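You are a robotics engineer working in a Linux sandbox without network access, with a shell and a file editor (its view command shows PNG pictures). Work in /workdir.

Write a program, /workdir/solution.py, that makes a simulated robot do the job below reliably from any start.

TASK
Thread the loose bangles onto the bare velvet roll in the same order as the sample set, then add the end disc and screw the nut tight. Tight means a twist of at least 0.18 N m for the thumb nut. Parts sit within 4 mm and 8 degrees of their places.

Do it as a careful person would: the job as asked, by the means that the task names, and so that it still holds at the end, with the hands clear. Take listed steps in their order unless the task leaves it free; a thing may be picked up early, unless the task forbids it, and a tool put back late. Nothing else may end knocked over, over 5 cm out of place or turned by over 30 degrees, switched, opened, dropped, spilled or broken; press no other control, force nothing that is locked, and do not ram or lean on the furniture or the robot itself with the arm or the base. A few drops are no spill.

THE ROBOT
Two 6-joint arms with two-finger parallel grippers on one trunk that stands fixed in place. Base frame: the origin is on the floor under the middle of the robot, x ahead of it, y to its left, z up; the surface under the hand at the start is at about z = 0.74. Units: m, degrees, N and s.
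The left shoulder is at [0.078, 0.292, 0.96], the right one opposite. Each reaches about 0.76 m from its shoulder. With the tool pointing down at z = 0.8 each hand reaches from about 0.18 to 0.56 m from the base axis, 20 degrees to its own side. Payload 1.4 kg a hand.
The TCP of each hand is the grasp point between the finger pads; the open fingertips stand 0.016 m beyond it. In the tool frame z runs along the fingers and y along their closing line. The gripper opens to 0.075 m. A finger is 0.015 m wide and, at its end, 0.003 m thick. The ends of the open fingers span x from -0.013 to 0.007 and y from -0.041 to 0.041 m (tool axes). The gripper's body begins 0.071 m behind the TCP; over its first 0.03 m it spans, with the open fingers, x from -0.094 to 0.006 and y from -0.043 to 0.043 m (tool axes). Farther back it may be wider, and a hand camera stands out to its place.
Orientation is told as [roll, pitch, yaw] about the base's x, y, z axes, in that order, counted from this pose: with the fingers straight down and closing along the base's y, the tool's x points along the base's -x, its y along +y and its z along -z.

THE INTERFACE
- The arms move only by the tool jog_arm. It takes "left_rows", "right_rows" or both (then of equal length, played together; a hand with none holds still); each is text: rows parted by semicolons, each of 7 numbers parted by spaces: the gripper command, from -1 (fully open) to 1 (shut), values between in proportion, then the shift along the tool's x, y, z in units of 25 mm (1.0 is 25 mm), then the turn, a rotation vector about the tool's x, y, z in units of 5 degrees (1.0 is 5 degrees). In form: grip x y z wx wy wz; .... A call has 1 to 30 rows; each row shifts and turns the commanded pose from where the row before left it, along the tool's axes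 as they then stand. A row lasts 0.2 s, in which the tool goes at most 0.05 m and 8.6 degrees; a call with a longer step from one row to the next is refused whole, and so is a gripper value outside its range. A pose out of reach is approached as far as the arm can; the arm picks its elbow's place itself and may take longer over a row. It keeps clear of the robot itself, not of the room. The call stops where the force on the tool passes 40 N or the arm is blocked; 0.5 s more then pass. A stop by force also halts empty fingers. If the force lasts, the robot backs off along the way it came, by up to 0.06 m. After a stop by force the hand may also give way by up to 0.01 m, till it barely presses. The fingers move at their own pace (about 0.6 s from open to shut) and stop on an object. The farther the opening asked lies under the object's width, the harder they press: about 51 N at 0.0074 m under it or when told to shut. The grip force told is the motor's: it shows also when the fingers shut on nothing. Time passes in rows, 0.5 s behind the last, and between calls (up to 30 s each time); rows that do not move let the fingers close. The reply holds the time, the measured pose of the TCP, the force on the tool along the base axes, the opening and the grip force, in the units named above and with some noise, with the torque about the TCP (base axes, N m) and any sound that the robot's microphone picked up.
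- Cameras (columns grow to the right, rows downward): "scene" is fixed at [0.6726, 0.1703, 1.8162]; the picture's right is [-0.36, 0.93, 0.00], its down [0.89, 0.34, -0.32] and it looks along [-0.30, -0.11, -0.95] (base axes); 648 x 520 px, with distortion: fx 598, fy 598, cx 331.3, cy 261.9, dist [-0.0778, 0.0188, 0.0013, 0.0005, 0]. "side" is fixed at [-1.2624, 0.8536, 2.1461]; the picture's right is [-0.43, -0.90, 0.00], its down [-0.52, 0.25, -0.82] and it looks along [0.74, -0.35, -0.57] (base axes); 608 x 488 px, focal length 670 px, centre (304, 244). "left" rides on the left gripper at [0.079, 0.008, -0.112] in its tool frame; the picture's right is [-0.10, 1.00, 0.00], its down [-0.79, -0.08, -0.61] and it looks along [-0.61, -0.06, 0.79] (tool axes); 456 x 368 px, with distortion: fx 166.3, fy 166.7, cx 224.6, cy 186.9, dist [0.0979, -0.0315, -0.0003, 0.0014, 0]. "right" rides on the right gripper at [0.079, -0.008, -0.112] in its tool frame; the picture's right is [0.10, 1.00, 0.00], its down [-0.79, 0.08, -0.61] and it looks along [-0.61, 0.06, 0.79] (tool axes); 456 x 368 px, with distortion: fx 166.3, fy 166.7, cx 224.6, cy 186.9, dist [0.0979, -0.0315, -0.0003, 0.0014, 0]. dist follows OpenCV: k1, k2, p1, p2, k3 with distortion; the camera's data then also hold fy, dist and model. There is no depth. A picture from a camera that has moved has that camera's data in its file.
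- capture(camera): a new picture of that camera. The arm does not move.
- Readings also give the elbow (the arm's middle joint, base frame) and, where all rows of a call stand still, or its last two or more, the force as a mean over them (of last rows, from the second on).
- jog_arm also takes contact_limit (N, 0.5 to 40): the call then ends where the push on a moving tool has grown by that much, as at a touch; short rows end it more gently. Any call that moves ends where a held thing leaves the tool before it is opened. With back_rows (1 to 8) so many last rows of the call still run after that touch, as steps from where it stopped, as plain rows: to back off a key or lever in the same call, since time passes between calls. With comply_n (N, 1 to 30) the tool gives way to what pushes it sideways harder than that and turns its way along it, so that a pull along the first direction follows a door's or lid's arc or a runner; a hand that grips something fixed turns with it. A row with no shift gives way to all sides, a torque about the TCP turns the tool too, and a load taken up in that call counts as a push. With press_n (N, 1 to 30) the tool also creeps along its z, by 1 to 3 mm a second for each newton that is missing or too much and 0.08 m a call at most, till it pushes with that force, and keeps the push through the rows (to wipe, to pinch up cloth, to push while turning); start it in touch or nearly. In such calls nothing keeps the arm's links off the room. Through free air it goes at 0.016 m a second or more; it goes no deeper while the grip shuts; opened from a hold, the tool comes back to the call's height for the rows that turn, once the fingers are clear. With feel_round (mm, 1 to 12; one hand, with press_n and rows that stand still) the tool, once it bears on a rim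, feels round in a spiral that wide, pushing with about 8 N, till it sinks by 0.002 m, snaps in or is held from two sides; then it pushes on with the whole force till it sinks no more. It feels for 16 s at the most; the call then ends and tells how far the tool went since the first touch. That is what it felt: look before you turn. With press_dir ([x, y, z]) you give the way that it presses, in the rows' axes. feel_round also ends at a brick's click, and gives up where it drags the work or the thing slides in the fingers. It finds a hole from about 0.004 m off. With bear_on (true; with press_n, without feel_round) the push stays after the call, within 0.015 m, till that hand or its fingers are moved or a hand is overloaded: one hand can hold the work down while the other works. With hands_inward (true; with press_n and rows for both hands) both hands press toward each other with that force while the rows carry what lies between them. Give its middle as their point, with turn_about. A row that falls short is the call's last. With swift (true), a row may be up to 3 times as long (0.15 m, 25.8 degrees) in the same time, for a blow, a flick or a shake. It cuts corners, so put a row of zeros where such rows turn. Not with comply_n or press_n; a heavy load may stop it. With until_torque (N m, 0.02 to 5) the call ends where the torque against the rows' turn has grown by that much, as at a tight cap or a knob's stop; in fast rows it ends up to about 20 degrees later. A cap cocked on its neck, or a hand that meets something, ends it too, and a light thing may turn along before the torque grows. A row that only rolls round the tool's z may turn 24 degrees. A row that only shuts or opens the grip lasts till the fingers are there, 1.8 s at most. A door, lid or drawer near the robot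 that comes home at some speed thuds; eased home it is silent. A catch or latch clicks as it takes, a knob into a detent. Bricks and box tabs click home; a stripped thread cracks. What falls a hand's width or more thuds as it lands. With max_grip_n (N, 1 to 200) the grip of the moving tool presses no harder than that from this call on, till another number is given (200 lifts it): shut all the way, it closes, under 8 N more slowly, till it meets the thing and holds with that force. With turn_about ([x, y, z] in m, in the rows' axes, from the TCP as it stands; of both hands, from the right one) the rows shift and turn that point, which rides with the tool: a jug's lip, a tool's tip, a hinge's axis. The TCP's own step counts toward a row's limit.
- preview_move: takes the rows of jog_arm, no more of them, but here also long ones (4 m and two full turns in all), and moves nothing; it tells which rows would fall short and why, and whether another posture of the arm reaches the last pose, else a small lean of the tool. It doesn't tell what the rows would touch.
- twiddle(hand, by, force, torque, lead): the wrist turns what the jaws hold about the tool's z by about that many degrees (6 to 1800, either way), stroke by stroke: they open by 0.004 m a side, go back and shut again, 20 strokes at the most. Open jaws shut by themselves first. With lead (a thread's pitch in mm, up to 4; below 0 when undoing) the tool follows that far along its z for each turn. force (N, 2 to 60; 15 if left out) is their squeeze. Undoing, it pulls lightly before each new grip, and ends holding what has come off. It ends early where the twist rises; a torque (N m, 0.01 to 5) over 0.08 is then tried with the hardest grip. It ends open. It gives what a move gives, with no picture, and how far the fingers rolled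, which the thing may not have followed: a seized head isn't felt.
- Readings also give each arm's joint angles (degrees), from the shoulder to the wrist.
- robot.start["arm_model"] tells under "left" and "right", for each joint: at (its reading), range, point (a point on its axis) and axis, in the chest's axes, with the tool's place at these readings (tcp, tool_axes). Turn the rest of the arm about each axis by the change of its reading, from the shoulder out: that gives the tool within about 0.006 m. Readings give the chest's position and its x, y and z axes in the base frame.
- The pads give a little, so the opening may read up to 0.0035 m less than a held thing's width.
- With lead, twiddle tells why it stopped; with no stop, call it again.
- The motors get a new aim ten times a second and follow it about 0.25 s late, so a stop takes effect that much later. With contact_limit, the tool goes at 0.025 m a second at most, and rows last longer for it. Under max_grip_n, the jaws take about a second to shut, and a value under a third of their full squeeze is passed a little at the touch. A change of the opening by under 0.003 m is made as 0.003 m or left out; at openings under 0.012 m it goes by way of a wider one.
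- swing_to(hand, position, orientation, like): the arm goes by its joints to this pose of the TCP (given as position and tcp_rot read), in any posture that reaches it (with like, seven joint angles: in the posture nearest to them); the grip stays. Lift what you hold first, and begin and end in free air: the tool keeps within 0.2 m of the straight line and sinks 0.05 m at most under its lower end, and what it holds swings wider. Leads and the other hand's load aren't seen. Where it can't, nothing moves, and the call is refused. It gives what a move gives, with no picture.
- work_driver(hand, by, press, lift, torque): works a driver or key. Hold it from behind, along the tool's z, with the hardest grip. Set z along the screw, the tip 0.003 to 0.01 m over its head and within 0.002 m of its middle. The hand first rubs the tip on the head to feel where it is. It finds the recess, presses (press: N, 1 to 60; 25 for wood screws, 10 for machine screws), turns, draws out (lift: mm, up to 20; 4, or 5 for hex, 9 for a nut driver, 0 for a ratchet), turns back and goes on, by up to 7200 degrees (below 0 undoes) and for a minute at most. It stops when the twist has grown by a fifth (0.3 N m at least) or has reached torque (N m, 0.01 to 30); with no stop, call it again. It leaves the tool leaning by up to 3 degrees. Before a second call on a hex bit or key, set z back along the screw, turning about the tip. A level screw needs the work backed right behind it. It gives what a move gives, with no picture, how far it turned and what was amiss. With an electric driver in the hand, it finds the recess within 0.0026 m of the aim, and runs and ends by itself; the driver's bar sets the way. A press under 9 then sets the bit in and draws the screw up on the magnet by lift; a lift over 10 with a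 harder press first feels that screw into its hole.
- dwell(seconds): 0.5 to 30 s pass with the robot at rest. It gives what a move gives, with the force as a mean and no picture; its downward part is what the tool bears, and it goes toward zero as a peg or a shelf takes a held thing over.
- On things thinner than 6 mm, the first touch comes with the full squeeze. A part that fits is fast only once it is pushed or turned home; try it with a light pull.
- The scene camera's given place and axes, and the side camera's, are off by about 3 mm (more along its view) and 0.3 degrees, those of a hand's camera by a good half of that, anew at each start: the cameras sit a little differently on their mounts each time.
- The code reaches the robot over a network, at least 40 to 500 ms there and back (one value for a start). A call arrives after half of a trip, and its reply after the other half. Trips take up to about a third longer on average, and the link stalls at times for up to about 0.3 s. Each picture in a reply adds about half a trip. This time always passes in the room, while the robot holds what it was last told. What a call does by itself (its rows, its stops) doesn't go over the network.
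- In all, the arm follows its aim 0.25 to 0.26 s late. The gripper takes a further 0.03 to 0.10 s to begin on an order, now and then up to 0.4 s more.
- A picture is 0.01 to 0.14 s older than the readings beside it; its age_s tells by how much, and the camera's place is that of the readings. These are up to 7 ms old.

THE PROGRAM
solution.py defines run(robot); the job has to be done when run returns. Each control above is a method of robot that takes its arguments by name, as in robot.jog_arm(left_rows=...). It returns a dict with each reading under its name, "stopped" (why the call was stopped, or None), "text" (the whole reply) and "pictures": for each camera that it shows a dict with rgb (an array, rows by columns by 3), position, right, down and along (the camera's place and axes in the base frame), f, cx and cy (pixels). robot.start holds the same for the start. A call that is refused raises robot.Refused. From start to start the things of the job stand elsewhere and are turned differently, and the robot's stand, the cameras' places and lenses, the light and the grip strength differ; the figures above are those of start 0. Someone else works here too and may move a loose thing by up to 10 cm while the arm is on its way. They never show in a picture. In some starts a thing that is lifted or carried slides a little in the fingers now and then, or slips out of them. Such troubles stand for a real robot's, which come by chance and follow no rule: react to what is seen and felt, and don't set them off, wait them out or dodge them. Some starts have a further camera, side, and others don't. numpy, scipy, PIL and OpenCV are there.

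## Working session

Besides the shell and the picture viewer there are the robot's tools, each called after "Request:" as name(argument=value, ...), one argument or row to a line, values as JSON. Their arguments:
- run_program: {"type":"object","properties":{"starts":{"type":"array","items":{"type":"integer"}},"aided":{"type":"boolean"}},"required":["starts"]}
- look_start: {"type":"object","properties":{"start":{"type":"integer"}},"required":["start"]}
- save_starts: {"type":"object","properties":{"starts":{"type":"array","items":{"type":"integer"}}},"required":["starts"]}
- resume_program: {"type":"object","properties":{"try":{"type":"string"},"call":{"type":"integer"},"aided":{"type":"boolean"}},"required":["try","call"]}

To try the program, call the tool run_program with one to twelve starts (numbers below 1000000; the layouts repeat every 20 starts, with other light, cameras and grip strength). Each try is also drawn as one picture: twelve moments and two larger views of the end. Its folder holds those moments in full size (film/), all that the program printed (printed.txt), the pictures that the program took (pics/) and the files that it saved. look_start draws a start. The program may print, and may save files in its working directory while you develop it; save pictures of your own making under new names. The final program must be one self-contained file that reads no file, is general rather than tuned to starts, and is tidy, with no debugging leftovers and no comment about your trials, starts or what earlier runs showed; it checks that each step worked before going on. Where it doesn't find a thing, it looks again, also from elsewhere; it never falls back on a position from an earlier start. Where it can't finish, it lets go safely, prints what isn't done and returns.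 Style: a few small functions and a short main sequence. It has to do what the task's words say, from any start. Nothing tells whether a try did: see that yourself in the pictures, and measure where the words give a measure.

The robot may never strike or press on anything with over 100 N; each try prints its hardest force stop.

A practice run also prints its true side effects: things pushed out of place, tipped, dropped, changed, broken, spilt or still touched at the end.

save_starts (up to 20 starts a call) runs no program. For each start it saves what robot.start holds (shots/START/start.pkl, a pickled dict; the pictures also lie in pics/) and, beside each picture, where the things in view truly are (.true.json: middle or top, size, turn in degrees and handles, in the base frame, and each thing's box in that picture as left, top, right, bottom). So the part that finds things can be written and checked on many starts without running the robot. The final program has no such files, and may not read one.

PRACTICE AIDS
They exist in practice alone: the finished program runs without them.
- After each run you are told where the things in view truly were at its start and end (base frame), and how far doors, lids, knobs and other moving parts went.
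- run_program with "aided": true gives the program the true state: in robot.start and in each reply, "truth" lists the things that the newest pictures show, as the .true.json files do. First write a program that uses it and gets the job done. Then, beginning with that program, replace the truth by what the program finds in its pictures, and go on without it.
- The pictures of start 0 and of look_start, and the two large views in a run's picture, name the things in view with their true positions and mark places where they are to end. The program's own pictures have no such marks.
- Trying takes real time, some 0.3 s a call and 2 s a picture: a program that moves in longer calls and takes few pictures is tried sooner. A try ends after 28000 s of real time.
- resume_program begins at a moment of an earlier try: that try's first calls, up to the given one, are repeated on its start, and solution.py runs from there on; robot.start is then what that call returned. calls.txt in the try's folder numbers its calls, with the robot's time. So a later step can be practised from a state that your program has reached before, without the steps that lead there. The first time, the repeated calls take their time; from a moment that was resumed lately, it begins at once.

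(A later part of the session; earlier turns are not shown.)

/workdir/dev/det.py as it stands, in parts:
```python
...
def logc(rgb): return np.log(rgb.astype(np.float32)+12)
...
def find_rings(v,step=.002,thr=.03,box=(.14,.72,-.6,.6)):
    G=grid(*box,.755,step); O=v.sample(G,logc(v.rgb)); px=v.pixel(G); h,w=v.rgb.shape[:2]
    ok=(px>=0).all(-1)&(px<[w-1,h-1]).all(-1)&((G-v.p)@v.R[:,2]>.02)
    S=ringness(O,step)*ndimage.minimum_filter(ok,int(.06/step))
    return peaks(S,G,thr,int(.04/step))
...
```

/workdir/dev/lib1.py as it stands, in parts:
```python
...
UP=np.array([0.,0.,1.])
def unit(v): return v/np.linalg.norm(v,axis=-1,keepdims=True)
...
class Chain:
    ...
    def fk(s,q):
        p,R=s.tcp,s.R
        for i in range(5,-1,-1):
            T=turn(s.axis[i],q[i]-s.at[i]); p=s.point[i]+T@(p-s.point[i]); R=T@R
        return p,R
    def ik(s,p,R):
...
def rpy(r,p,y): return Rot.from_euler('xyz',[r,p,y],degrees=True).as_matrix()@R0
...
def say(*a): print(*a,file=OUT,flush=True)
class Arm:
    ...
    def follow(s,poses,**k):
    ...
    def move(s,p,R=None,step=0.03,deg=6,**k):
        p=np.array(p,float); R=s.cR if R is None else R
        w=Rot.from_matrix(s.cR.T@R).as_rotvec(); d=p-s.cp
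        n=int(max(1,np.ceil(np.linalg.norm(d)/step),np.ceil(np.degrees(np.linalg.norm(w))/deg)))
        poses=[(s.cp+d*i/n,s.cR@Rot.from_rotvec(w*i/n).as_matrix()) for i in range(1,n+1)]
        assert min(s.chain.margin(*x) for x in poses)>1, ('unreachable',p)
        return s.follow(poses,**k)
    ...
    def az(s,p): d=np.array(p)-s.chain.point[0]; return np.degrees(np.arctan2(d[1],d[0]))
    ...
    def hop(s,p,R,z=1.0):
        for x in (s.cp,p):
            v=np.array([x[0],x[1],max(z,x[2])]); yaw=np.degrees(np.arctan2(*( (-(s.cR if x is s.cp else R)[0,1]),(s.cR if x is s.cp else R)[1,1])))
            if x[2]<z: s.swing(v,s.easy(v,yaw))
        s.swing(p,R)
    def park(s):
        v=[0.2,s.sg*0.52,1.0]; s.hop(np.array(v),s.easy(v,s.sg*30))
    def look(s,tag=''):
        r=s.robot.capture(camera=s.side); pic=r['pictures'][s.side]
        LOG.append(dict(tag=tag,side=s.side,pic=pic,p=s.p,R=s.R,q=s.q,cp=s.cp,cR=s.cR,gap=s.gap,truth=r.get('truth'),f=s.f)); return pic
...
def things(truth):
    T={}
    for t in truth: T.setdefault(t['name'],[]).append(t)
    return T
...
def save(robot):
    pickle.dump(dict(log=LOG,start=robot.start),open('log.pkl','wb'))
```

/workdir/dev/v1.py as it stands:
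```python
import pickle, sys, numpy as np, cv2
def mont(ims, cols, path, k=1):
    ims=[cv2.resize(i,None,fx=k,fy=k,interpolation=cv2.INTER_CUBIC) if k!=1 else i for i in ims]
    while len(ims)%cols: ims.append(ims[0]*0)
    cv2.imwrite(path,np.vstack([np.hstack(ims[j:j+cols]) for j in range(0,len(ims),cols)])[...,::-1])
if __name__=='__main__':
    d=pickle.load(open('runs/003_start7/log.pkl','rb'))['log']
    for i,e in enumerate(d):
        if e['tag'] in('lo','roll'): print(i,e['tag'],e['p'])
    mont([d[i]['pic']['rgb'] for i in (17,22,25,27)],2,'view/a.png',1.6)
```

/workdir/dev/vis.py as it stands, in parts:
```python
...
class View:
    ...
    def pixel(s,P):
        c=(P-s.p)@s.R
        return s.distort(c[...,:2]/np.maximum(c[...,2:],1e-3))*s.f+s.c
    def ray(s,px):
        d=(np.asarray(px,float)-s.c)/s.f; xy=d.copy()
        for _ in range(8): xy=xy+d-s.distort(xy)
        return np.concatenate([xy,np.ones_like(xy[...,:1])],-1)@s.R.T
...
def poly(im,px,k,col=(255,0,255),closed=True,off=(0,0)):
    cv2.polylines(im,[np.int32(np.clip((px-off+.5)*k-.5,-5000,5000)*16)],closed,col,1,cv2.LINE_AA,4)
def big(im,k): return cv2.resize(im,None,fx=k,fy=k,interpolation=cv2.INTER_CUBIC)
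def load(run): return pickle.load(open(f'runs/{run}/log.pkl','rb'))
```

```bash
cd /workdir; cat > dev/fit.py <<'E'
from det import *
def frame(n):
    a=unit(np.cross([0.,1,0.01],n)); return np.column_stack([a,np.cross(n,a),n])
def around(k):
    t=(np.arange(k)+.5)*2*np.pi/k; return np.column_stack([np.cos(t),np.sin(t),0*t])
def ring_outline(ro,ri,h,sharp=.5):
    def outline(eye):
        u=around(48); z=UP*h/2*np.sign(eye[2]); T=np.cross(UP,u); near=(u@eye>ro)[:,None]; near_in=(u@eye>ri)[:,None]
        low=u*ri-z; through=low+(eye-low)*h/(abs(eye[2])+h/2)
        seen=np.hypot(through[:,0],through[:,1])<ri-.001
        P=[u*ro+z,u*ro-z,u*ri+z,low]; W=[np.where(near[:,0],sharp,1),near[:,0]*1.,np.where(near_in[:,0],1,sharp),seen*1.]
        P,T,W=np.vstack(P),np.vstack([T]*4),np.concatenate(W); return P[W>0],T[W>0],W[W>0]
    return outline
def edge_profiles(img,px,N,reach,step=.5):
    s=np.arange(-reach-1,reach+1.01,step); along=np.column_stack([-N[:,1],N[:,0]])
    acc=0
    for a in(-1.5,0,1.5):
        g=((px+a*along)[:,None]+s[None,:,None]*N[:,None]).astype(np.float32)
        acc=acc+cv2.remap(img,g[...,0],g[...,1],cv2.INTER_CUBIC,borderMode=cv2.BORDER_REPLICATE)/3
    k=int(round(.5/step)); e=np.linalg.norm(acc[:,2*k:]-acc[:,:-2*k],axis=-1)
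    return s[k:-k],np.sqrt(e+.01)
def contour(v,outline,c,n):
    F=frame(n); P,T,W=outline(F.T@(v.p-c)); P=c+P@F.T; px=v.pixel(P); t=unit(v.pixel(P+T@F.T*1e-4)-px); N=np.column_stack([t[:,1],-t[:,0]])
    h,w=v.rgb.shape[:2]; ok=(px>2).all(1)&(px<[w-3,h-3]).all(1)
    return P[ok],px[ok],N[ok],W[ok],W[ok].sum()/W.sum()
def refine(v,outline,c,n,sd=(.02,.02,.02,.02,.02),widths=(2,1.5,1,1,.8,.8,.7,.7,.7,.7)):
    img=logc(v.rgb); c=np.array(c,float); n=np.array(n,float); x=np.zeros(5); c0,F=c.copy(),frame(n); sd=np.array(sd)
    for sg in widths:
        P,px,N,W,_=contour(v,outline,c,n)
        if len(P)<10: return c,n,0
        moves=[F[:,0]+0*P,F[:,1]+0*P,F[:,2]+0*P,np.cross(F[:,0],P-c),np.cross(F[:,1],P-c)]
        J=np.column_stack([((v.pixel(P+m*1e-4)-px)*N).sum(1)*1e4 for m in moves])
        s,E=edge_profiles(img,px,N,3*sg//.5*.5+.5); w=E**6*np.exp(-s*s/2/sg/sg); off=(w*s).sum(1)/w.sum(1)
        W=W*np.minimum(np.interp(0,[0],[1])*E[:,np.abs(s)<=sg].max(1),.5)**2*4/(1+(off/sg)**2)
        x+=np.linalg.solve(J.T*W@J+np.diag(1/sd**2),J.T*W@off-x/sd**2)
        c=c0+F@x[:3]; n=Rot.from_rotvec(F[:,:2]@x[3:]).apply(F[:,2])
    P,px,N,W,part=contour(v,outline,c,n); s,E=edge_profiles(img,px,N,1)
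    return c,n,(E[:,np.abs(s)<.6].max(1)@W)/W.sum()
def search(v,outline,c,n,reach=20,scales=(.92,1,1.08)):
    img=cv2.GaussianBlur(logc(v.rgb),(0,0),.7); gx,gy=(cv2.copyMakeBorder(cv2.Sobel(img,-1,*d,ksize=1)/2,*[reach+2]*4,cv2.BORDER_CONSTANT) for d in((1,0),(0,1)))
    best=(-1,c)
    for k in scales:
        ck=v.p+(c-v.p)*k; P,px,N,W,part=contour(v,outline,ck,n)
        if part<.5: continue
        S=0
        for (x,y),(a,b),w in zip(np.round(px).astype(int)+2,N,W):
            win=np.s_[y:y+2*reach+1,x:x+2*reach+1]; S=S+w*np.sqrt(np.minimum(np.linalg.norm(a*gx[win]+b*gy[win],axis=-1),.25))
        S/=W.sum(); j,i=np.unravel_index(S.argmax(),S.shape)
        if S[j,i]>best[0]:
            d=v.ray(v.pixel(ck)+[i-reach,j-reach]); best=(S[j,i],v.p+d*((ck-v.p)@v.R[:,2]))
    return best
E
cat > dev/cal.py <<'E'
from fit import *
import sys, itertools
from scipy.optimize import least_squares
def true_pose(e,truth):
    v=View(e['pic']); T=[t for t in truth if t['name'].endswith('bangle') or t['name']=='end disc']
    C=np.array([t['centre'] for t in T]); C[:,2]=[np.mean(t['foot_top_z']) for t in T]
    F=[p for sc,p in find_rings(v,thr=.15,box=(.1,.75,-.62,.62))]
    if len(F)<2: return
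    A=unit(np.array(F)-v.p); B=unit(C-v.p); pairs=[(i,j) for i in range(len(A)) for j in range(len(B)) if A[i]@B[j]>np.cos(np.radians(10))]
    best=None
    for (i,j),(k,l) in itertools.combinations(pairs,2):
        if i==k or j==l: continue
        R,_=Rot.align_vectors(B[[j,l]],A[[i,k]])
        if R.magnitude()>.2: continue
        sc=np.exp(-(np.arccos(np.clip((R.apply(A)@B.T).max(1),-1,1))/.03)**2).sum()
        if best is None or sc>best[0]: best=(sc,R)
    if best is None or best[0]<1.5: return
    v0R,v0p=v.R.copy(),v.p.copy(); v.R=best[1].as_matrix()@v.R
    for it in range(2):
        obs=[]
        for t,c in zip(T,C):
            if (c-v.p)@v.R[:,2]<.03 or t['tilt']: continue
            px=v.pixel(c)
            if px[1]>150 and 80<px[0]<390: continue
            h=t['size'][2]; ol=ring_outline(.0293,.005,h,1) if 'disc' in t['name'] else ring_outline(.0312,.0268,h-.001)
            if contour(v,ol,c,UP)[4]<.9 or unit(v.p-c)[2]<.35: continue
            sc,c1=search(v,ol,c,UP,7 if it==0 else 3,(1,)); c2,n,q=refine(v,ol,c1,UP)
            if q>.3: obs.append((t['name'],c,v.R.T@(c2-v.p),q))
        if len(obs)<3: return
        def res(x):
            R=Rot.from_rotvec(x[:3]).as_matrix()@v0R; p=v0p+x[3:]; r=[]
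            for _,c,m,q in obs:
                d=R.T@(c-p); r+=[*((unit(d)-unit(m))/.003),(np.linalg.norm(d)/np.linalg.norm(m)-1)/.02]
            return np.array(r+list(x[3:]/.02))
        o=least_squares(res,np.zeros(6),loss='soft_l1'); v.R=Rot.from_rotvec(o.x[:3]).as_matrix()@v0R; v.p=v0p+o.x[3:]
    return v,o.x,obs,np.sqrt(np.mean(o.fun**2))
if __name__=='__main__':
  for run in sys.argv[1:]:
    D=load(run); out=[]
    for i,e in enumerate(D['log']):
        if e['side'] not in('left','right'): continue
        r=true_pose(e,D['start']['truth'])
        if r is None: continue
        v,x,obs,rms=r; dR=Rot.from_rotvec(x[:3]); p0=np.array(e['pic']['position']); tcp=v.p+dR.apply(e['p']-p0)
        out.append(dict(i=i,side=e['side'],q=e['q'],p=e['p'],R=e['R'],tp=tcp,tR=dR.as_matrix()@e['R'],obs=obs,rms=rms,cp=e['cp'],cR=e['cR'],pic={k:w for k,w in e['pic'].items() if k!='rgb'},vp=v.p,vR=v.R))
        print(i,e['side'][0],len(obs),'%.1f'%rms,'q',np.round(e['q'][[0,1,3,4,5,6]]).astype(int),'dtcp',np.round((tcp-e['p'])*1000,1),'rot(tool)',np.round(np.degrees(e['R'].T@x[:3]),1))
    pickle.dump(out,open(f'runs/{run}/cal.pkl','wb'))
E
time python3 dev/cal.py 004_start0
```

```text
3 l 6 0.6 q [44 14 79 80 98 73] dtcp [ -5.6 -11.6   5.1] rot(tool) [ 4.2 -0.4 -1.4]
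4 l 6 0.5 q [ 20 -13 110  74  88  46] dtcp [ 1.4 -7.8  7.1] rot(tool) [ 3.3 -2.2 -0.4]
7 l 8 0.8 q [ 18  -6 105  77  94  -6] dtcp [-0.4 -7.8  2.2] rot(tool) [ 0.2 -4.7 -1.2]
9 l 4 0.7 q [52 13 86 64 89 10] dtcp [ -9.1 -14.6   9.8] rot(tool) [ 1.  -3.6 -0.6]
11 l 6 0.7 q [ -1  12  86  73  86 -52] dtcp [-0.9 -1.8  6.9] rot(tool) [-3.2 -4.  -0.1]
23 l 4 0.6 q [41 36 57 78 90  0] dtcp [ -8.7 -10.6   7.4] rot(tool) [-0.1 -4.6 -0.8]
24 l 4 0.7 q [41 35 63 73 90  0] dtcp [ -7.2 -11.3   7.6] rot(tool) [-0.  -4.2 -0.7]
26 r 3 0.7 q [ 17  -6 100  70  79 -49] dtcp [-1.6  1.9 10.5] rot(tool) [-1.2  1.8 -3.1]
29 r 3 0.6 q [ 26  -3 101  76  98  70] dtcp [-7.1  3.3  6.9] rot(tool) [ 1.5  1.5 -3.4]
30 r 3 0.6 q [ 33  -1  98  71  81 -28] dtcp [-0.6  1.2  8. ] rot(tool) [-0.8  2.7 -2.9]
31 r 4 1.9 q [ 35   6  91  77  66 -78] dtcp [ 4.6 -7.1 -3.8] rot(tool) [-1.7 -1.8 -2. ]
32 r 3 0.6 q [ 32  -3 101  72 107  64] dtcp [-9.3  5.7  4. ] rot(tool) [ 1.9  1.2 -4.2]
34 r 5 1.2 q [35 40 41 81 94 -4] dtcp [-3.5 -8.9  6.2] rot(tool) [-0.8  1.8 -3.5]
35 r 4 1.5 q [20 30 61 72 85 -4] dtcp [-6.5 -4.6  4.5] rot(tool) [-1.1  1.3 -3.7]
36 r 5 0.7 q [ 39   6  92  67 102  16] dtcp [-7.2 -6.6  4. ] rot(tool) [-0.3  1.7 -3.7]
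37 r 5 0.6 q [37  4 97 74 95 54] dtcp [-7.5 -2.   5. ] rot(tool) [ 0.9  1.6 -3.7]
41 r 3 0.8 q [ 37 -13 138  39 115  52] dtcp [-11.5   3.1  -0.5] rot(tool) [ 2.6 -0.3 -4.2]
46 r 4 0.9 q [-18  19 102  55  76 -39] dtcp [ 0.2 -2.4  7.3] rot(tool) [-2.2 -0.  -3.1]
48 r 4 1.0 q [46 44 44 80 90  0] dtcp [ 1.6 -9.1  3. ] rot(tool) [-1.   2.6 -3.3]
50 r 3 0.7 q [ 46   4 132  -6  90   0] dtcp [ -1.9 -15.4  -1.7] rot(tool) [-0.4  1.9 -4.4]
real	0m15.327s
user	0m15.285s
sys	0m2.230s
```

```bash
cd /workdir; python3 dev/cal.py 004_start9 >/dev/null; cat > dev/cal2.py <<'E'
from fit import *
import sys
from scipy.optimize import least_squares
def observe(v,truth):
    obs=[]
    for t in truth:
        if not(t['name'].endswith('bangle') or t['name']=='end disc') or t['tilt']: continue
        c=np.array([*t['centre'][:2],np.mean(t['foot_top_z'])])
        if (c-v.p)@v.R[:,2]<.03: continue
        px=v.pixel(c)
        if px[1]>150 and 80<px[0]<390: continue
        h=t['size'][2]; ol=ring_outline(.0293,.005,h,1) if 'disc' in t['name'] else ring_outline(.0312,.0268,h-.001)
        if contour(v,ol,c,UP)[4]<.9 or unit(v.p-c)[2]<.35: continue
        sc,c1=search(v,ol,c,UP,7,(1,)); c2,n,q=refine(v,ol,c1,UP)
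        if q>.33: obs.append((t['name'],c,v.R.T@(c2-v.p),q))
    return obs
def campose(ch,e,x,mode):
    q=ch.ik(e['p'],e['R']); dq=x[:6].copy()
    reach=np.hypot(*(e['p']-ch.point[0])[:2])
    if 'sag' in mode: dq[1]+=x[12]*(reach-.35)/.15; dq[2]+=x[13]*(reach-.35)/.15
    if 'lash' in mode: dq+=x[17:23]*np.tanh((ch.ik(e['cp'],e['cR'])-q)/.2)
    if 'gain' in mode: dq+=x[23:29]*(q-[20,10,90,60,90,0])/50
    p,R=ch.fk(q+dq); 
    if 'base' in mode: p=p+x[14:17]/1000
    v=View({**e['pic'],'rgb':None}); cp=e['R'].T@(v.p-e['p']); cR=e['R'].T@v.R
    return p+R@(cp+x[6:9]/1000),R@cR@Rot.from_rotvec(np.radians(x[9:12])).as_matrix(),p,R
SD=np.array([3]*6+[2]*3+[.2]*3+[1]*2+[10]*3+[1]*6+[1]*6)
def solve(ch,E,mode,x0=None):
    def res(x,prior=True):
        r=[]
        for e in E:
            p,R,_,_=campose(ch,e,x,mode)
            for _,c,m,q in e['obs']:
                d=R.T@(c-p); s=np.hypot(.002,.0005/np.linalg.norm(d)); r+=[*((unit(d)-unit(m))/s),(np.linalg.norm(d)/np.linalg.norm(m)-1)/.02]
        return np.array(r+(list(x/SD) if prior else []))
    o=least_squares(res,np.zeros(len(SD)) if x0 is None else x0,loss='soft_l1',max_nfev=25); r=res(o.x,False).reshape(-1,4)
    return o.x,r
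if __name__=='__main__':
  for run in sys.argv[1:]:
    D=load(run); C=pickle.load(open(f'runs/{run}/cal.pkl','rb')); st=D['start']; keep={}
    for h in('left','right'):
        ch=Chain(st['arm_model'][h],np.array(st['chest position']))
        x,r=solve(ch,[e for e in C if e['side']==h],'base'); E=[]
        for e in D['log']:
            if e['side']!=h: continue
            v=View(e['pic']); v.p,v.R,_,_=campose(ch,e,x,'base'); e['obs']=observe(v,st['truth'])
            if e['obs']: E.append(e)
        for mode in('','base','base sag','base sag lash','base sag gain'):
            x,r=solve(ch,E,mode); a=np.linalg.norm(r[:,:3],axis=1)
            print(run,h,mode,len(r),'bearing med %.2f p90 %.2f  range %.2f+-%.2f'%(np.median(a),np.percentile(a,90),np.median(r[:,3]),np.std(r[:,3])))
            print('     dq',x[:6].round(1),'cam',x[6:9].round(1),'sag',x[12:14].round(1),'base',x[14:17].round(1),'lash/gain',(x[17:23]+x[23:]).round(1))
        keep[h]=(E,x)
    pickle.dump(keep,open(f'runs/{run}/cal2.pkl','wb'))
E
time python3 dev/cal2.py 004_start0 004_start9
```

```text
004_start0 left  70 bearing med 3.71 p90 10.52  range -0.96+-0.98
     dq [ 0.6 -2.2  2.3 -4.1 -0.7  1.1] cam [ 4.2 -0.1 -4.6] sag [0. 0.] base [0. 0. 0.] lash/gain [0. 0. 0. 0. 0. 0.]
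004_start0 left base 70 bearing med 1.05 p90 2.30  range -1.21+-0.80
     dq [-0.2  0.8  0.4 -4.9 -1.3  0.5] cam [-1.1 -1.2 -1.1] sag [ 0. -0.] base [-15.5   2.6   8.1] lash/gain [0. 0. 0. 0. 0. 0.]
004_start0 left base sag 70 bearing med 0.93 p90 1.86  range -1.18+-0.75
     dq [-0.2 -0.3  1.  -4.8 -1.3  0.5] cam [-1.1 -1.2 -0.1] sag [0.4 0. ] base [-15.    2.5   5.2] lash/gain [0. 0. 0. 0. 0. 0.]
004_start0 left base sag lash 70 bearing med 0.86 p90 1.88  range -1.21+-0.74
     dq [-0.3 -0.4  0.9 -4.8 -1.4  0.4] cam [-0.8 -1.6 -0.2] sag [0.4 0. ] base [-15.1   2.5   4.3] lash/gain [-0.1  0.1 -0.  -0.1 -0.1  0. ]
004_start0 left base sag gain 70 bearing med 1.04 p90 1.63  range -1.16+-0.75
     dq [-0.2 -0.3  0.6 -4.4 -1.3  0.5] cam [-1.5 -1.3  0.9] sag [-0.  -0.1] base [-15.4   2.8   4.9] lash/gain [-0.1  0.3 -0.3 -0.6 -0.4  0.1]
004_start0 right  60 bearing med 1.66 p90 6.05  range -1.29+-0.95
     dq [-1.3  2.3 -1.6  1.7 -1.7 -4.4] cam [ -0.5  -2.2 -10.6] sag [0. 0.] base [0. 0. 0.] lash/gain [0. 0. 0. 0. 0. 0.]
004_start0 right base 60 bearing med 0.90 p90 2.02  range -1.52+-0.90
     dq [-0.5  1.  -0.4  2.  -1.8 -3.9] cam [ 2.9  0.1 -7.1] sag [-0.  0.] base [10.1 -0.3  0.3] lash/gain [0. 0. 0. 0. 0. 0.]
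004_start0 right base sag 60 bearing med 0.87 p90 1.90  range -1.58+-0.89
     dq [-0.5  0.3  0.1  1.8 -1.8 -3.9] cam [ 2.4 -0.2 -6.7] sag [ 0.5 -0.1] base [10.6 -0.1 -0.8] lash/gain [0. 0. 0. 0. 0. 0.]
004_start0 right base sag lash 60 bearing med 0.68 p90 1.51  range -1.59+-0.89
     dq [-0.5  0.5 -0.2  2.  -1.8 -3.9] cam [ 2.8 -0.1 -6.9] sag [ 0.4 -0.1] base [ 9.9 -0.4 -2. ] lash/gain [-0.1 -0.1 -0.   0.  -0.  -0.1]
004_start0 right base sag gain 60 bearing med 0.77 p90 1.99  range -1.56+-0.90
     dq [-0.3  0.9 -0.2  1.6 -1.9 -3.8] cam [ 2.7  0.4 -4.3] sag [ 0.7 -0. ] base [ 8.8 -2.4  2.9] lash/gain [-0.5 -0.7  0.   0.1 -0.3 -0. ]
004_start9 left  82 bearing med 2.98 p90 5.26  range -1.51+-0.73
     dq [ 0.4  0.1  1.2 -3.   0.3 -0.8] cam [  0.9  -3.4 -10.4] sag [0. 0.] base [0. 0. 0.] lash/gain [0. 0. 0. 0. 0. 0.]
004_start9 left base 82 bearing med 1.70 p90 3.02  range -1.33+-0.68
     dq [-0.   1.4  0.5 -3.6  0.1 -1.1] cam [ 0.8 -2.4 -5.6] sag [-0.  0.] base [-6.6  1.   9.9] lash/gain [0. 0. 0. 0. 0. 0.]
004_start9 left base sag 82 bearing med 1.24 p90 2.39  range -1.44+-0.64
     dq [ 0.1 -0.6  1.5 -3.5  0.2 -0.9] cam [ 1.  -2.3 -4.3] sag [ 1.1 -0.3] base [-6.   0.6  3.6] lash/gain [0. 0. 0. 0. 0. 0.]
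004_start9 left base sag lash 82 bearing med 0.90 p90 1.88  range -1.36+-0.65
     dq [ 0.  -0.2  1.2 -3.4  0.1 -1. ] cam [ 1.2 -2.2 -4. ] sag [ 0.8 -0.2] base [-6.2  1.3  5. ] lash/gain [-0.2 -0.1  0.   0.  -0.2 -0. ]
004_start9 left base sag gain 82 bearing med 1.31 p90 2.27  range -1.37+-0.61
     dq [ 0.1 -0.6  0.9 -2.9  0.2 -0.9] cam [ 0.1 -2.4 -3.7] sag [ 0.9 -0.1] base [-6.4  0.7  2.4] lash/gain [-0.1  0.4  0.4  0.2 -0.2 -0. ]
004_start9 right  61 bearing med 1.49 p90 3.18  range -1.39+-0.68
     dq [ 0.2  0.8 -0.4  0.   1.3 -3.1] cam [-2.   0.9 -4.7] sag [0. 0.] base [0. 0. 0.] lash/gain [0. 0. 0. 0. 0. 0.]
004_start9 right base 61 bearing med 1.21 p90 2.17  range -1.53+-0.71
     dq [ 0.3  0.3  0.4 -0.1  1.5 -3.2] cam [-1.9  0.2 -3.2] sag [0. 0.] base [2.9 2.9 2.5] lash/gain [0. 0. 0. 0. 0. 0.]
004_start9 right base sag 61 bearing med 1.11 p90 1.98  range -1.58+-0.70
     dq [ 0.5 -0.2  0.7 -0.1  1.6 -3. ] cam [-1.9 -0.4 -2.3] sag [ 0.5 -0.1] base [3.1 3.1 1.2] lash/gain [0. 0. 0. 0. 0. 0.]
004_start9 right base sag lash 61 bearing med 0.75 p90 1.78  range -1.52+-0.69
     dq [ 0.5 -0.2  0.4  0.1  1.6 -3. ] cam [-1.  -0.8 -2.8] sag [ 0.3 -0. ] base [ 2.8  3.  -0.1] lash/gain [-0.2 -0.1 -0.   0.  -0.  -0.1]
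004_start9 right base sag gain 61 bearing med 1.04 p90 1.91  range -1.53+-0.71
     dq [ 0.5 -0.8  0.3  0.7  1.7 -3. ] cam [-2.5 -0.3 -0.5] sag [ 0.6 -0.1] base [ 3.6  3.2 -0.7] lash/gain [ 0.   0.6  0.4  0.1 -0.5 -0. ]
real	1m2.741s
user	1m3.170s
sys	0m0.548s
```

```bash
cd /workdir
cat > dev/t4.py <<'E'
from vis import *
for run in('004_start0','004_start9'):
  D=load(run); st=D['start']
  for h in('left','right'):
    ch=Chain(st['arm_model'][h],np.array(st['chest position']))
    E=np.array([ch.ik(e['p'],e['R'])-ch.ik(e['cp'],e['cR']) for e in D['log'] if e['side']==h])
    print(run,h,'mean',E.mean(0).round(2),'abs',np.abs(E-E.mean(0)).mean(0).round(2),'max',np.abs(E).max(0).round(2))
ims=[]
for i in range(0,12):
    s=pickle.load(open(f'shots/{i}/start.pkl','rb')); v=View(s['pictures']['left']); from lib0 import rpy
    R=rpy(*s['left_tcp_rot']); p=np.array(s['left_position']); im=big(v.rgb[150:200,160:290],4)
    for y in(-.0375,.0375):
        poly(im,v.pixel(p+np.array([[0,y,0],[0,y,.016],[0,y*1.08,.016]])@R.T),4,closed=False,off=(160,150))
    ims.append(im)
print(R.T@(v.p-p),R.T@v.R)
mont(ims,3,'view/a.png')
E
python3 dev/t4.py
```

```text
004_start0 left mean [-0.08  0.03  0.18 -0.04 -0.05 -0.19] abs [0.26 0.62 0.64 0.41 0.46 0.38] max [0.74 1.76 2.59 1.24 0.95 1.16]
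004_start0 right mean [ 0.02  0.26 -0.31  0.2   0.08  0.13] abs [0.3  0.58 0.46 0.3  0.37 0.37] max [0.75 1.6  0.95 0.6  0.82 0.91]
004_start9 left mean [ 0.06  0.14  0.31 -0.08  0.1   0.15] abs [0.25 0.61 0.52 0.38 0.47 0.36] max [0.6  1.37 1.63 1.2  0.78 0.68]
004_start9 right mean [-0.    0.03 -0.07  0.17 -0.02  0.04] abs [0.19 0.6  0.52 0.32 0.39 0.37] max [0.57 0.96 1.05 0.82 0.78 0.76]
[ 0.0799  0.0073 -0.1122] [[-0.0963 -0.7874 -0.6088]
 [ 0.9953 -0.0758 -0.0594]
 [ 0.0007 -0.6117  0.7911]]
```

View /workdir/view/a.png

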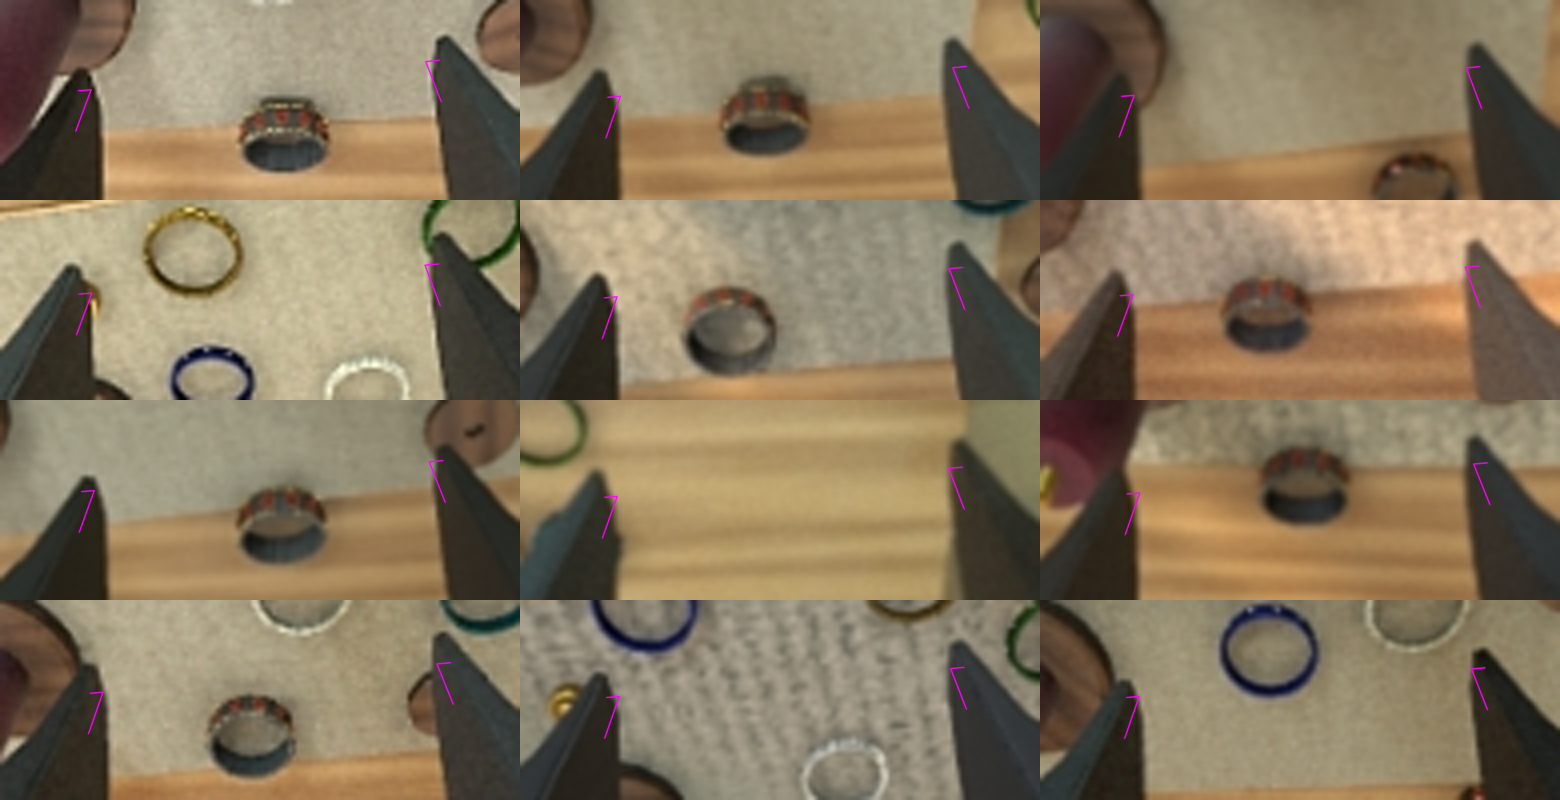

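```bash
cd /workdir; sed -i 's/ring_outline(.0312,.0268,h-.001)/ring_outline(.0304,.026,h-.001)/' dev/cal2.py dev/cal.py; sed -i "s/for mode in('','base','base sag','base sag lash','base sag gain'):/for mode in('base sag',):/" dev/cal2.py; python3 dev/cal2.py 004_start0 004_start9; python3 - <<'E'
import pickle, numpy as np
for run in ('004_start0','004_start9'):
  K=pickle.load(open(f'/workdir/runs/{run}/cal2.pkl','rb'))
  for h in K: print(run,h,np.round(K[h][1][:17],2).tolist())
E
```

```text
004_start0 left base sag 69 bearing med 1.10 p90 1.95  range -0.29+-1.06
     dq [-0.2 -0.5  1.  -4.8 -1.3  0.5] cam [-1.3 -1.1  0.1] sag [ 0.4 -0. ] base [-15.    2.3   4. ] lash/gain [0. 0. 0. 0. 0. 0.]
004_start0 right base sag 60 bearing med 0.89 p90 1.97  range -0.51+-0.90
     dq [-0.5  0.1  0.3  1.8 -1.8 -3.9] cam [ 2.4 -0.2 -6.2] sag [ 0.5 -0.1] base [10.9  0.1 -1.1] lash/gain [0. 0. 0. 0. 0. 0.]
004_start9 left base sag 82 bearing med 1.31 p90 2.54  range -0.53+-0.82
     dq [ 0.1 -0.6  1.5 -3.4  0.2 -0.9] cam [ 0.8 -2.4 -4. ] sag [ 1.  -0.3] base [-5.9  0.4  2.9] lash/gain [0. 0. 0. 0. 0. 0.]
004_start9 right base sag 61 bearing med 1.04 p90 2.00  range -0.72+-0.90
     dq [ 0.5 -0.4  0.8 -0.1  1.7 -3. ] cam [-2.  -0.5 -2.2] sag [ 0.4 -0. ] base [3.4 3.1 0.4] lash/gain [0. 0. 0. 0. 0. 0.]
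004_start0 left [-0.21, -0.48, 1.01, -4.76, -1.29, 0.51, -1.29, -1.06, 0.11, -0.05, 0.2, 0.18, 0.43, -0.01, -14.99, 2.3, 3.96]
004_start0 right [-0.46, 0.14, 0.27, 1.83, -1.8, -3.87, 2.39, -0.24, -6.2, 0.18, -0.02, -0.03, 0.49, -0.13, 10.92, 0.14, -1.07]
004_start9 left [0.06, -0.64, 1.52, -3.44, 0.21, -0.9, 0.83, -2.41, -4.03, -0.3, 0.17, 0.22, 1.03, -0.29, -5.95, 0.45, 2.86]
004_start9 right [0.53, -0.39, 0.8, -0.09, 1.66, -3.0, -1.97, -0.48, -2.25, 0.21, 0.06, 0.04, 0.35, -0.02, 3.42, 3.13, 0.36]
```

```bash
cd /workdir; cp dev/lib1.py dev/lib2.py; cat >> dev/lib2.py <<'E'
CAL0={'left':[-0.21, -0.48, 1.01, -4.76, -1.29, 0.51, -1.29, -1.06, 0.11, -0.05, 0.2, 0.18, 0.43, -0.01, -14.99, 2.3, 3.96],
'right':[-0.46, 0.14, 0.27, 1.83, -1.8, -3.87, 2.39, -0.24, -6.2, 0.18, -0.02, -0.03, 0.49, -0.13, 10.92, 0.14, -1.07]}
class CArm(Arm):
    def __init__(s,robot,side,cal=CAL0):
        s.x=np.array(cal[side]); super().__init__(robot,side)
    def dq(s,p):
        d=s.x[:6].copy(); k=(np.hypot(*(p-s.chain.point[0])[:2])-.35)/.15; d[1:3]+=s.x[12:14]*k; return d
    def true(s,p=None,R=None):
        if p is None: p,R=s.p,s.R
        P,Q=s.chain.fk(s.chain.ik(p,R)+s.dq(p)); return P+s.x[14:17]/1000,Q
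    def nom(s,p,R):
        p=np.array(p,float)-s.x[14:17]/1000; return s.chain.fk(s.chain.ik(p,R)-s.dq(p))
    def tmove(s,p,R,**k): return s.move(*s.nom(p,R),**k)
    def thop(s,p,R,z=.99): return s.hop(*s.nom(p,R),z)
    def settle(s,p,R,n=4,gain=1,verbose=False):
        goal=s.chain.ik(*s.nom(p,R))
        for k in range(n):
            err=goal-s.chain.ik(s.p,s.R); P,Q=s.true()
            if verbose: say('  settle',k,((P-p)*1000).round(1),err.round(2),(s.chain.ik(s.cp,s.cR)-s.chain.ik(s.p,s.R)).round(2))
            if np.linalg.norm(P-p)<.0004: break
            s.follow([s.chain.fk(s.chain.ik(s.cp,s.cR)+gain*err)])
    def jaw(s,gap,**k):
        s.grip=1-2*gap/.075; return s.follow([(s.cp,s.cR)],**k)
    def tshow(s,tag):
        P,Q=s.true(); extra=[l for l in s.r['text'].split('\n') if not l.startswith(('left_','right_','chest','time_s','left joints','right joints'))]
        say(tag,s.r['time_s'],'P',P,'lag',((s.cp-s.p)*1000).round(1),'f',s.f,s.r.get(s.side+'_mean force'),'tq',s.tq,'gap',s.gap,s.r[s.side+'_finger_force'],extra)
def tr(r,*names):
    for t in r['truth']:
        if any(n in t['name'] for n in names): say('     truth',t['name'],t['centre'],t['yaw'],t['tilt'],t['foot_top_z'],{k:v for k,v in t.items() if k not in('name','centre','yaw','tilt','foot_top_z','size','box')})
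E
cat dev/lib2.py > solution.py; cat >> solution.py <<'E'
def run(robot):
  try:
    L,Rr=CArm(robot,'left'),CArm(robot,'right'); T=things(robot.start['truth'])
    roll=np.array(T['bare bangle roll'][0]['centre'])*[1,1,0]
    Rr.park(); a=L
    for name,h in(('gold chain bangle',.010),('broad ruby bangle',.024),('end disc',.01)):
        c=np.array(max(T[name],key=lambda t:t['centre'][1])['centre']); 
        if name[0]=='b': c=np.array([.268,.146,.757])
        lean=10 if name[0]!='e' else 10
        R=rpy(0,-lean,a.az(c)); p=np.array([c[0],c[1],.751+.002+.016])-R[:,2]*[1,1,0]*.012
        a.thop(p+[0,0,.04],R); a.settle(p+[0,0,.04],R,6,verbose=True); a.look('pre'); a.tmove(p,R,step=.015); a.settle(p,R,4,verbose=True); a.look('at'); a.tshow('at')
        a.jaw(0,max_grip_n=20); a.tshow('shut'); a.look('shut'); tr(a.r,name)
        a.tmove(p+[0,0,.04],R); a.tshow('up'); r=robot.capture(camera='left'); a.look('up'); tr(r,name)
        cc=np.array(max([t for t in r['truth'] if t['name'].endswith(('bangle','disc'))],key=lambda t:t['centre'][2])['centre']); P,Q=a.true(); off=Q.T@(cc-P); say('in hand',off)
        R=rpy(0,-lean,a.az(roll)); p=roll-R@off+[0,0,.95]
        a.thop(p,R,.98); a.settle(p,R,6,verbose=True); a.look('over'); a.tshow('over'); tr(a.r,name,'bare')
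        zs=(.925,.9,.88,.865) if name[0]!='e' else (.94,.935,.93,.925,.92,.917)
        for z in zs:
            p[2]=z-(R@off)[2]; a.tmove(p,R,step=.01,contact_limit=6); a.tshow(z); a.look('down'); tr(a.r,name,'bare')
        a.jaw(.075); a.tshow('open'); a.look('open'); tr(a.r,name,'bare')
        p[2]=.97; a.tmove(p,R); a.look('gone')
    save(robot)
  except Exception as e:
    save(robot); raise
E
```

```text
(no output)
```

Request:
run_program(
  starts=[0],
  aided=true,
)

```text
start 0: the program crashed; ended at 143 s after 108 calls; force stops 0; side effects: set disc is still touched; picture: runs/006_start0/film.png
truly, at the start (base frame, m): bare bangle roll middle [0.375, 0.025, 0.841], turned -90.0 degrees; gold chain bangle middle [0.238, -0.109, 0.756], turned -123.0 degrees; teal silk bangle middle [0.321, 0.429, 0.746], turned 128.0 degrees; pearl bangle middle [0.352, -0.334, 0.753], turned -178.0 degrees; blue silk bangle middle [0.268, 0.146, 0.757], turned -173.0 degrees; green silk bangle middle [0.345, -0.18, 0.756], turned -90.0 degrees; broad ruby bangle middle [0.498, 0.164, 0.762], turned 31.0 degrees; green silk bangle middle [0.245, 0.325, 0.756], turned -90.0 degrees; blue silk bangle middle [0.395, -0.076, 0.757], turned -2.0 degrees; pearl bangle middle [0.361, 0.165, 0.756], turned 161.0 degrees; teal silk bangle middle [0.245, -0.275, 0.757], turned -90.0 degrees; gold chain bangle middle [0.24, 0.245, 0.756], turned 98.0 degrees; end disc middle [0.424, 0.319, 0.756], turned 116.0 degrees; thumb nut middle [0.245, 0.025, 0.761], turned -90.0 degrees; sample bangle set middle [0.444, -0.19, 0.847], turned -90.0 degrees; bangle set board middle [0.345, 0.025, 0.745], turned -90.0 degrees
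truly, at the end (base frame, m): bare bangle roll middle [0.375, 0.025, 0.841], turned -90.0 degrees; gold chain bangle middle [0.238, -0.109, 0.756], turned -123.0 degrees; teal silk bangle middle [0.321, 0.429, 0.746], turned 128.0 degrees; pearl bangle middle [0.352, -0.334, 0.753], turned -178.0 degrees; blue silk bangle middle [0.28, 0.147, 0.757], turned -176.0 degrees; green silk bangle middle [0.345, -0.18, 0.756], turned -90.0 degrees; broad ruby bangle middle [0.498, 0.164, 0.762], turned 31.0 degrees; green silk bangle middle [0.245, 0.325, 0.756], turned -90.0 degrees; blue silk bangle middle [0.395, -0.076, 0.757], turned -2.0 degrees; pearl bangle middle [0.361, 0.165, 0.756], turned 161.0 degrees; teal silk bangle middle [0.245, -0.275, 0.757], turned -90.0 degrees; gold chain bangle middle [0.372, 0.027, 0.899], turned 71.0 degrees; end disc middle [0.426, 0.316, 0.956], turned 116.0 degrees; thumb nut middle [0.245, 0.025, 0.761], turned -90.0 degrees; bangle set board middle [0.345, 0.025, 0.745], turned -90.0 degrees; sample bangle set middle [0.444, -0.19, 0.847], turned -90.0 degrees
Traceback (most recent call last):
  File "solution.py", line 142, in run
    a.thop(p,R,.98); a.settle(p,R,6,verbose=True); a.look('over'); a.tshow('over'); tr(a.r,name,'bare')
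    ~~~~~~^^^^^^^^^
  File "solution.py", line 111, in thop
    def thop(s,p,R,z=.99): return s.hop(*s.nom(p,R),z)
                                  ~~~~~^^^^^^^^^^^^^^^
  File "solution.py", line 82, in hop
    s.swing(p,R)
    ~~~~~~~^^^^^
  File "solution.py", line 69, in swing
    q0,q1=s.chain.ik(s.cp,s.cR),s.chain.ik(np.array(p,float),R); assert s.chain.margin(np.array(p,float),R)>1,('unreachable',p)
                                                                        ^^^^^^^^^^^^^^^^^^^^^^^^^^^^^^^^^^^^^
AssertionError: ('unreachable', array([nan, nan, nan]))
```

```bash
cd /workdir; cut -c1-230 runs/005_start0/out.txt | grep -v "truth bare" | grep -v "0.238, -0.109"
```

```text
cut: runs/005_start0/out.txt: No such file or directory
```

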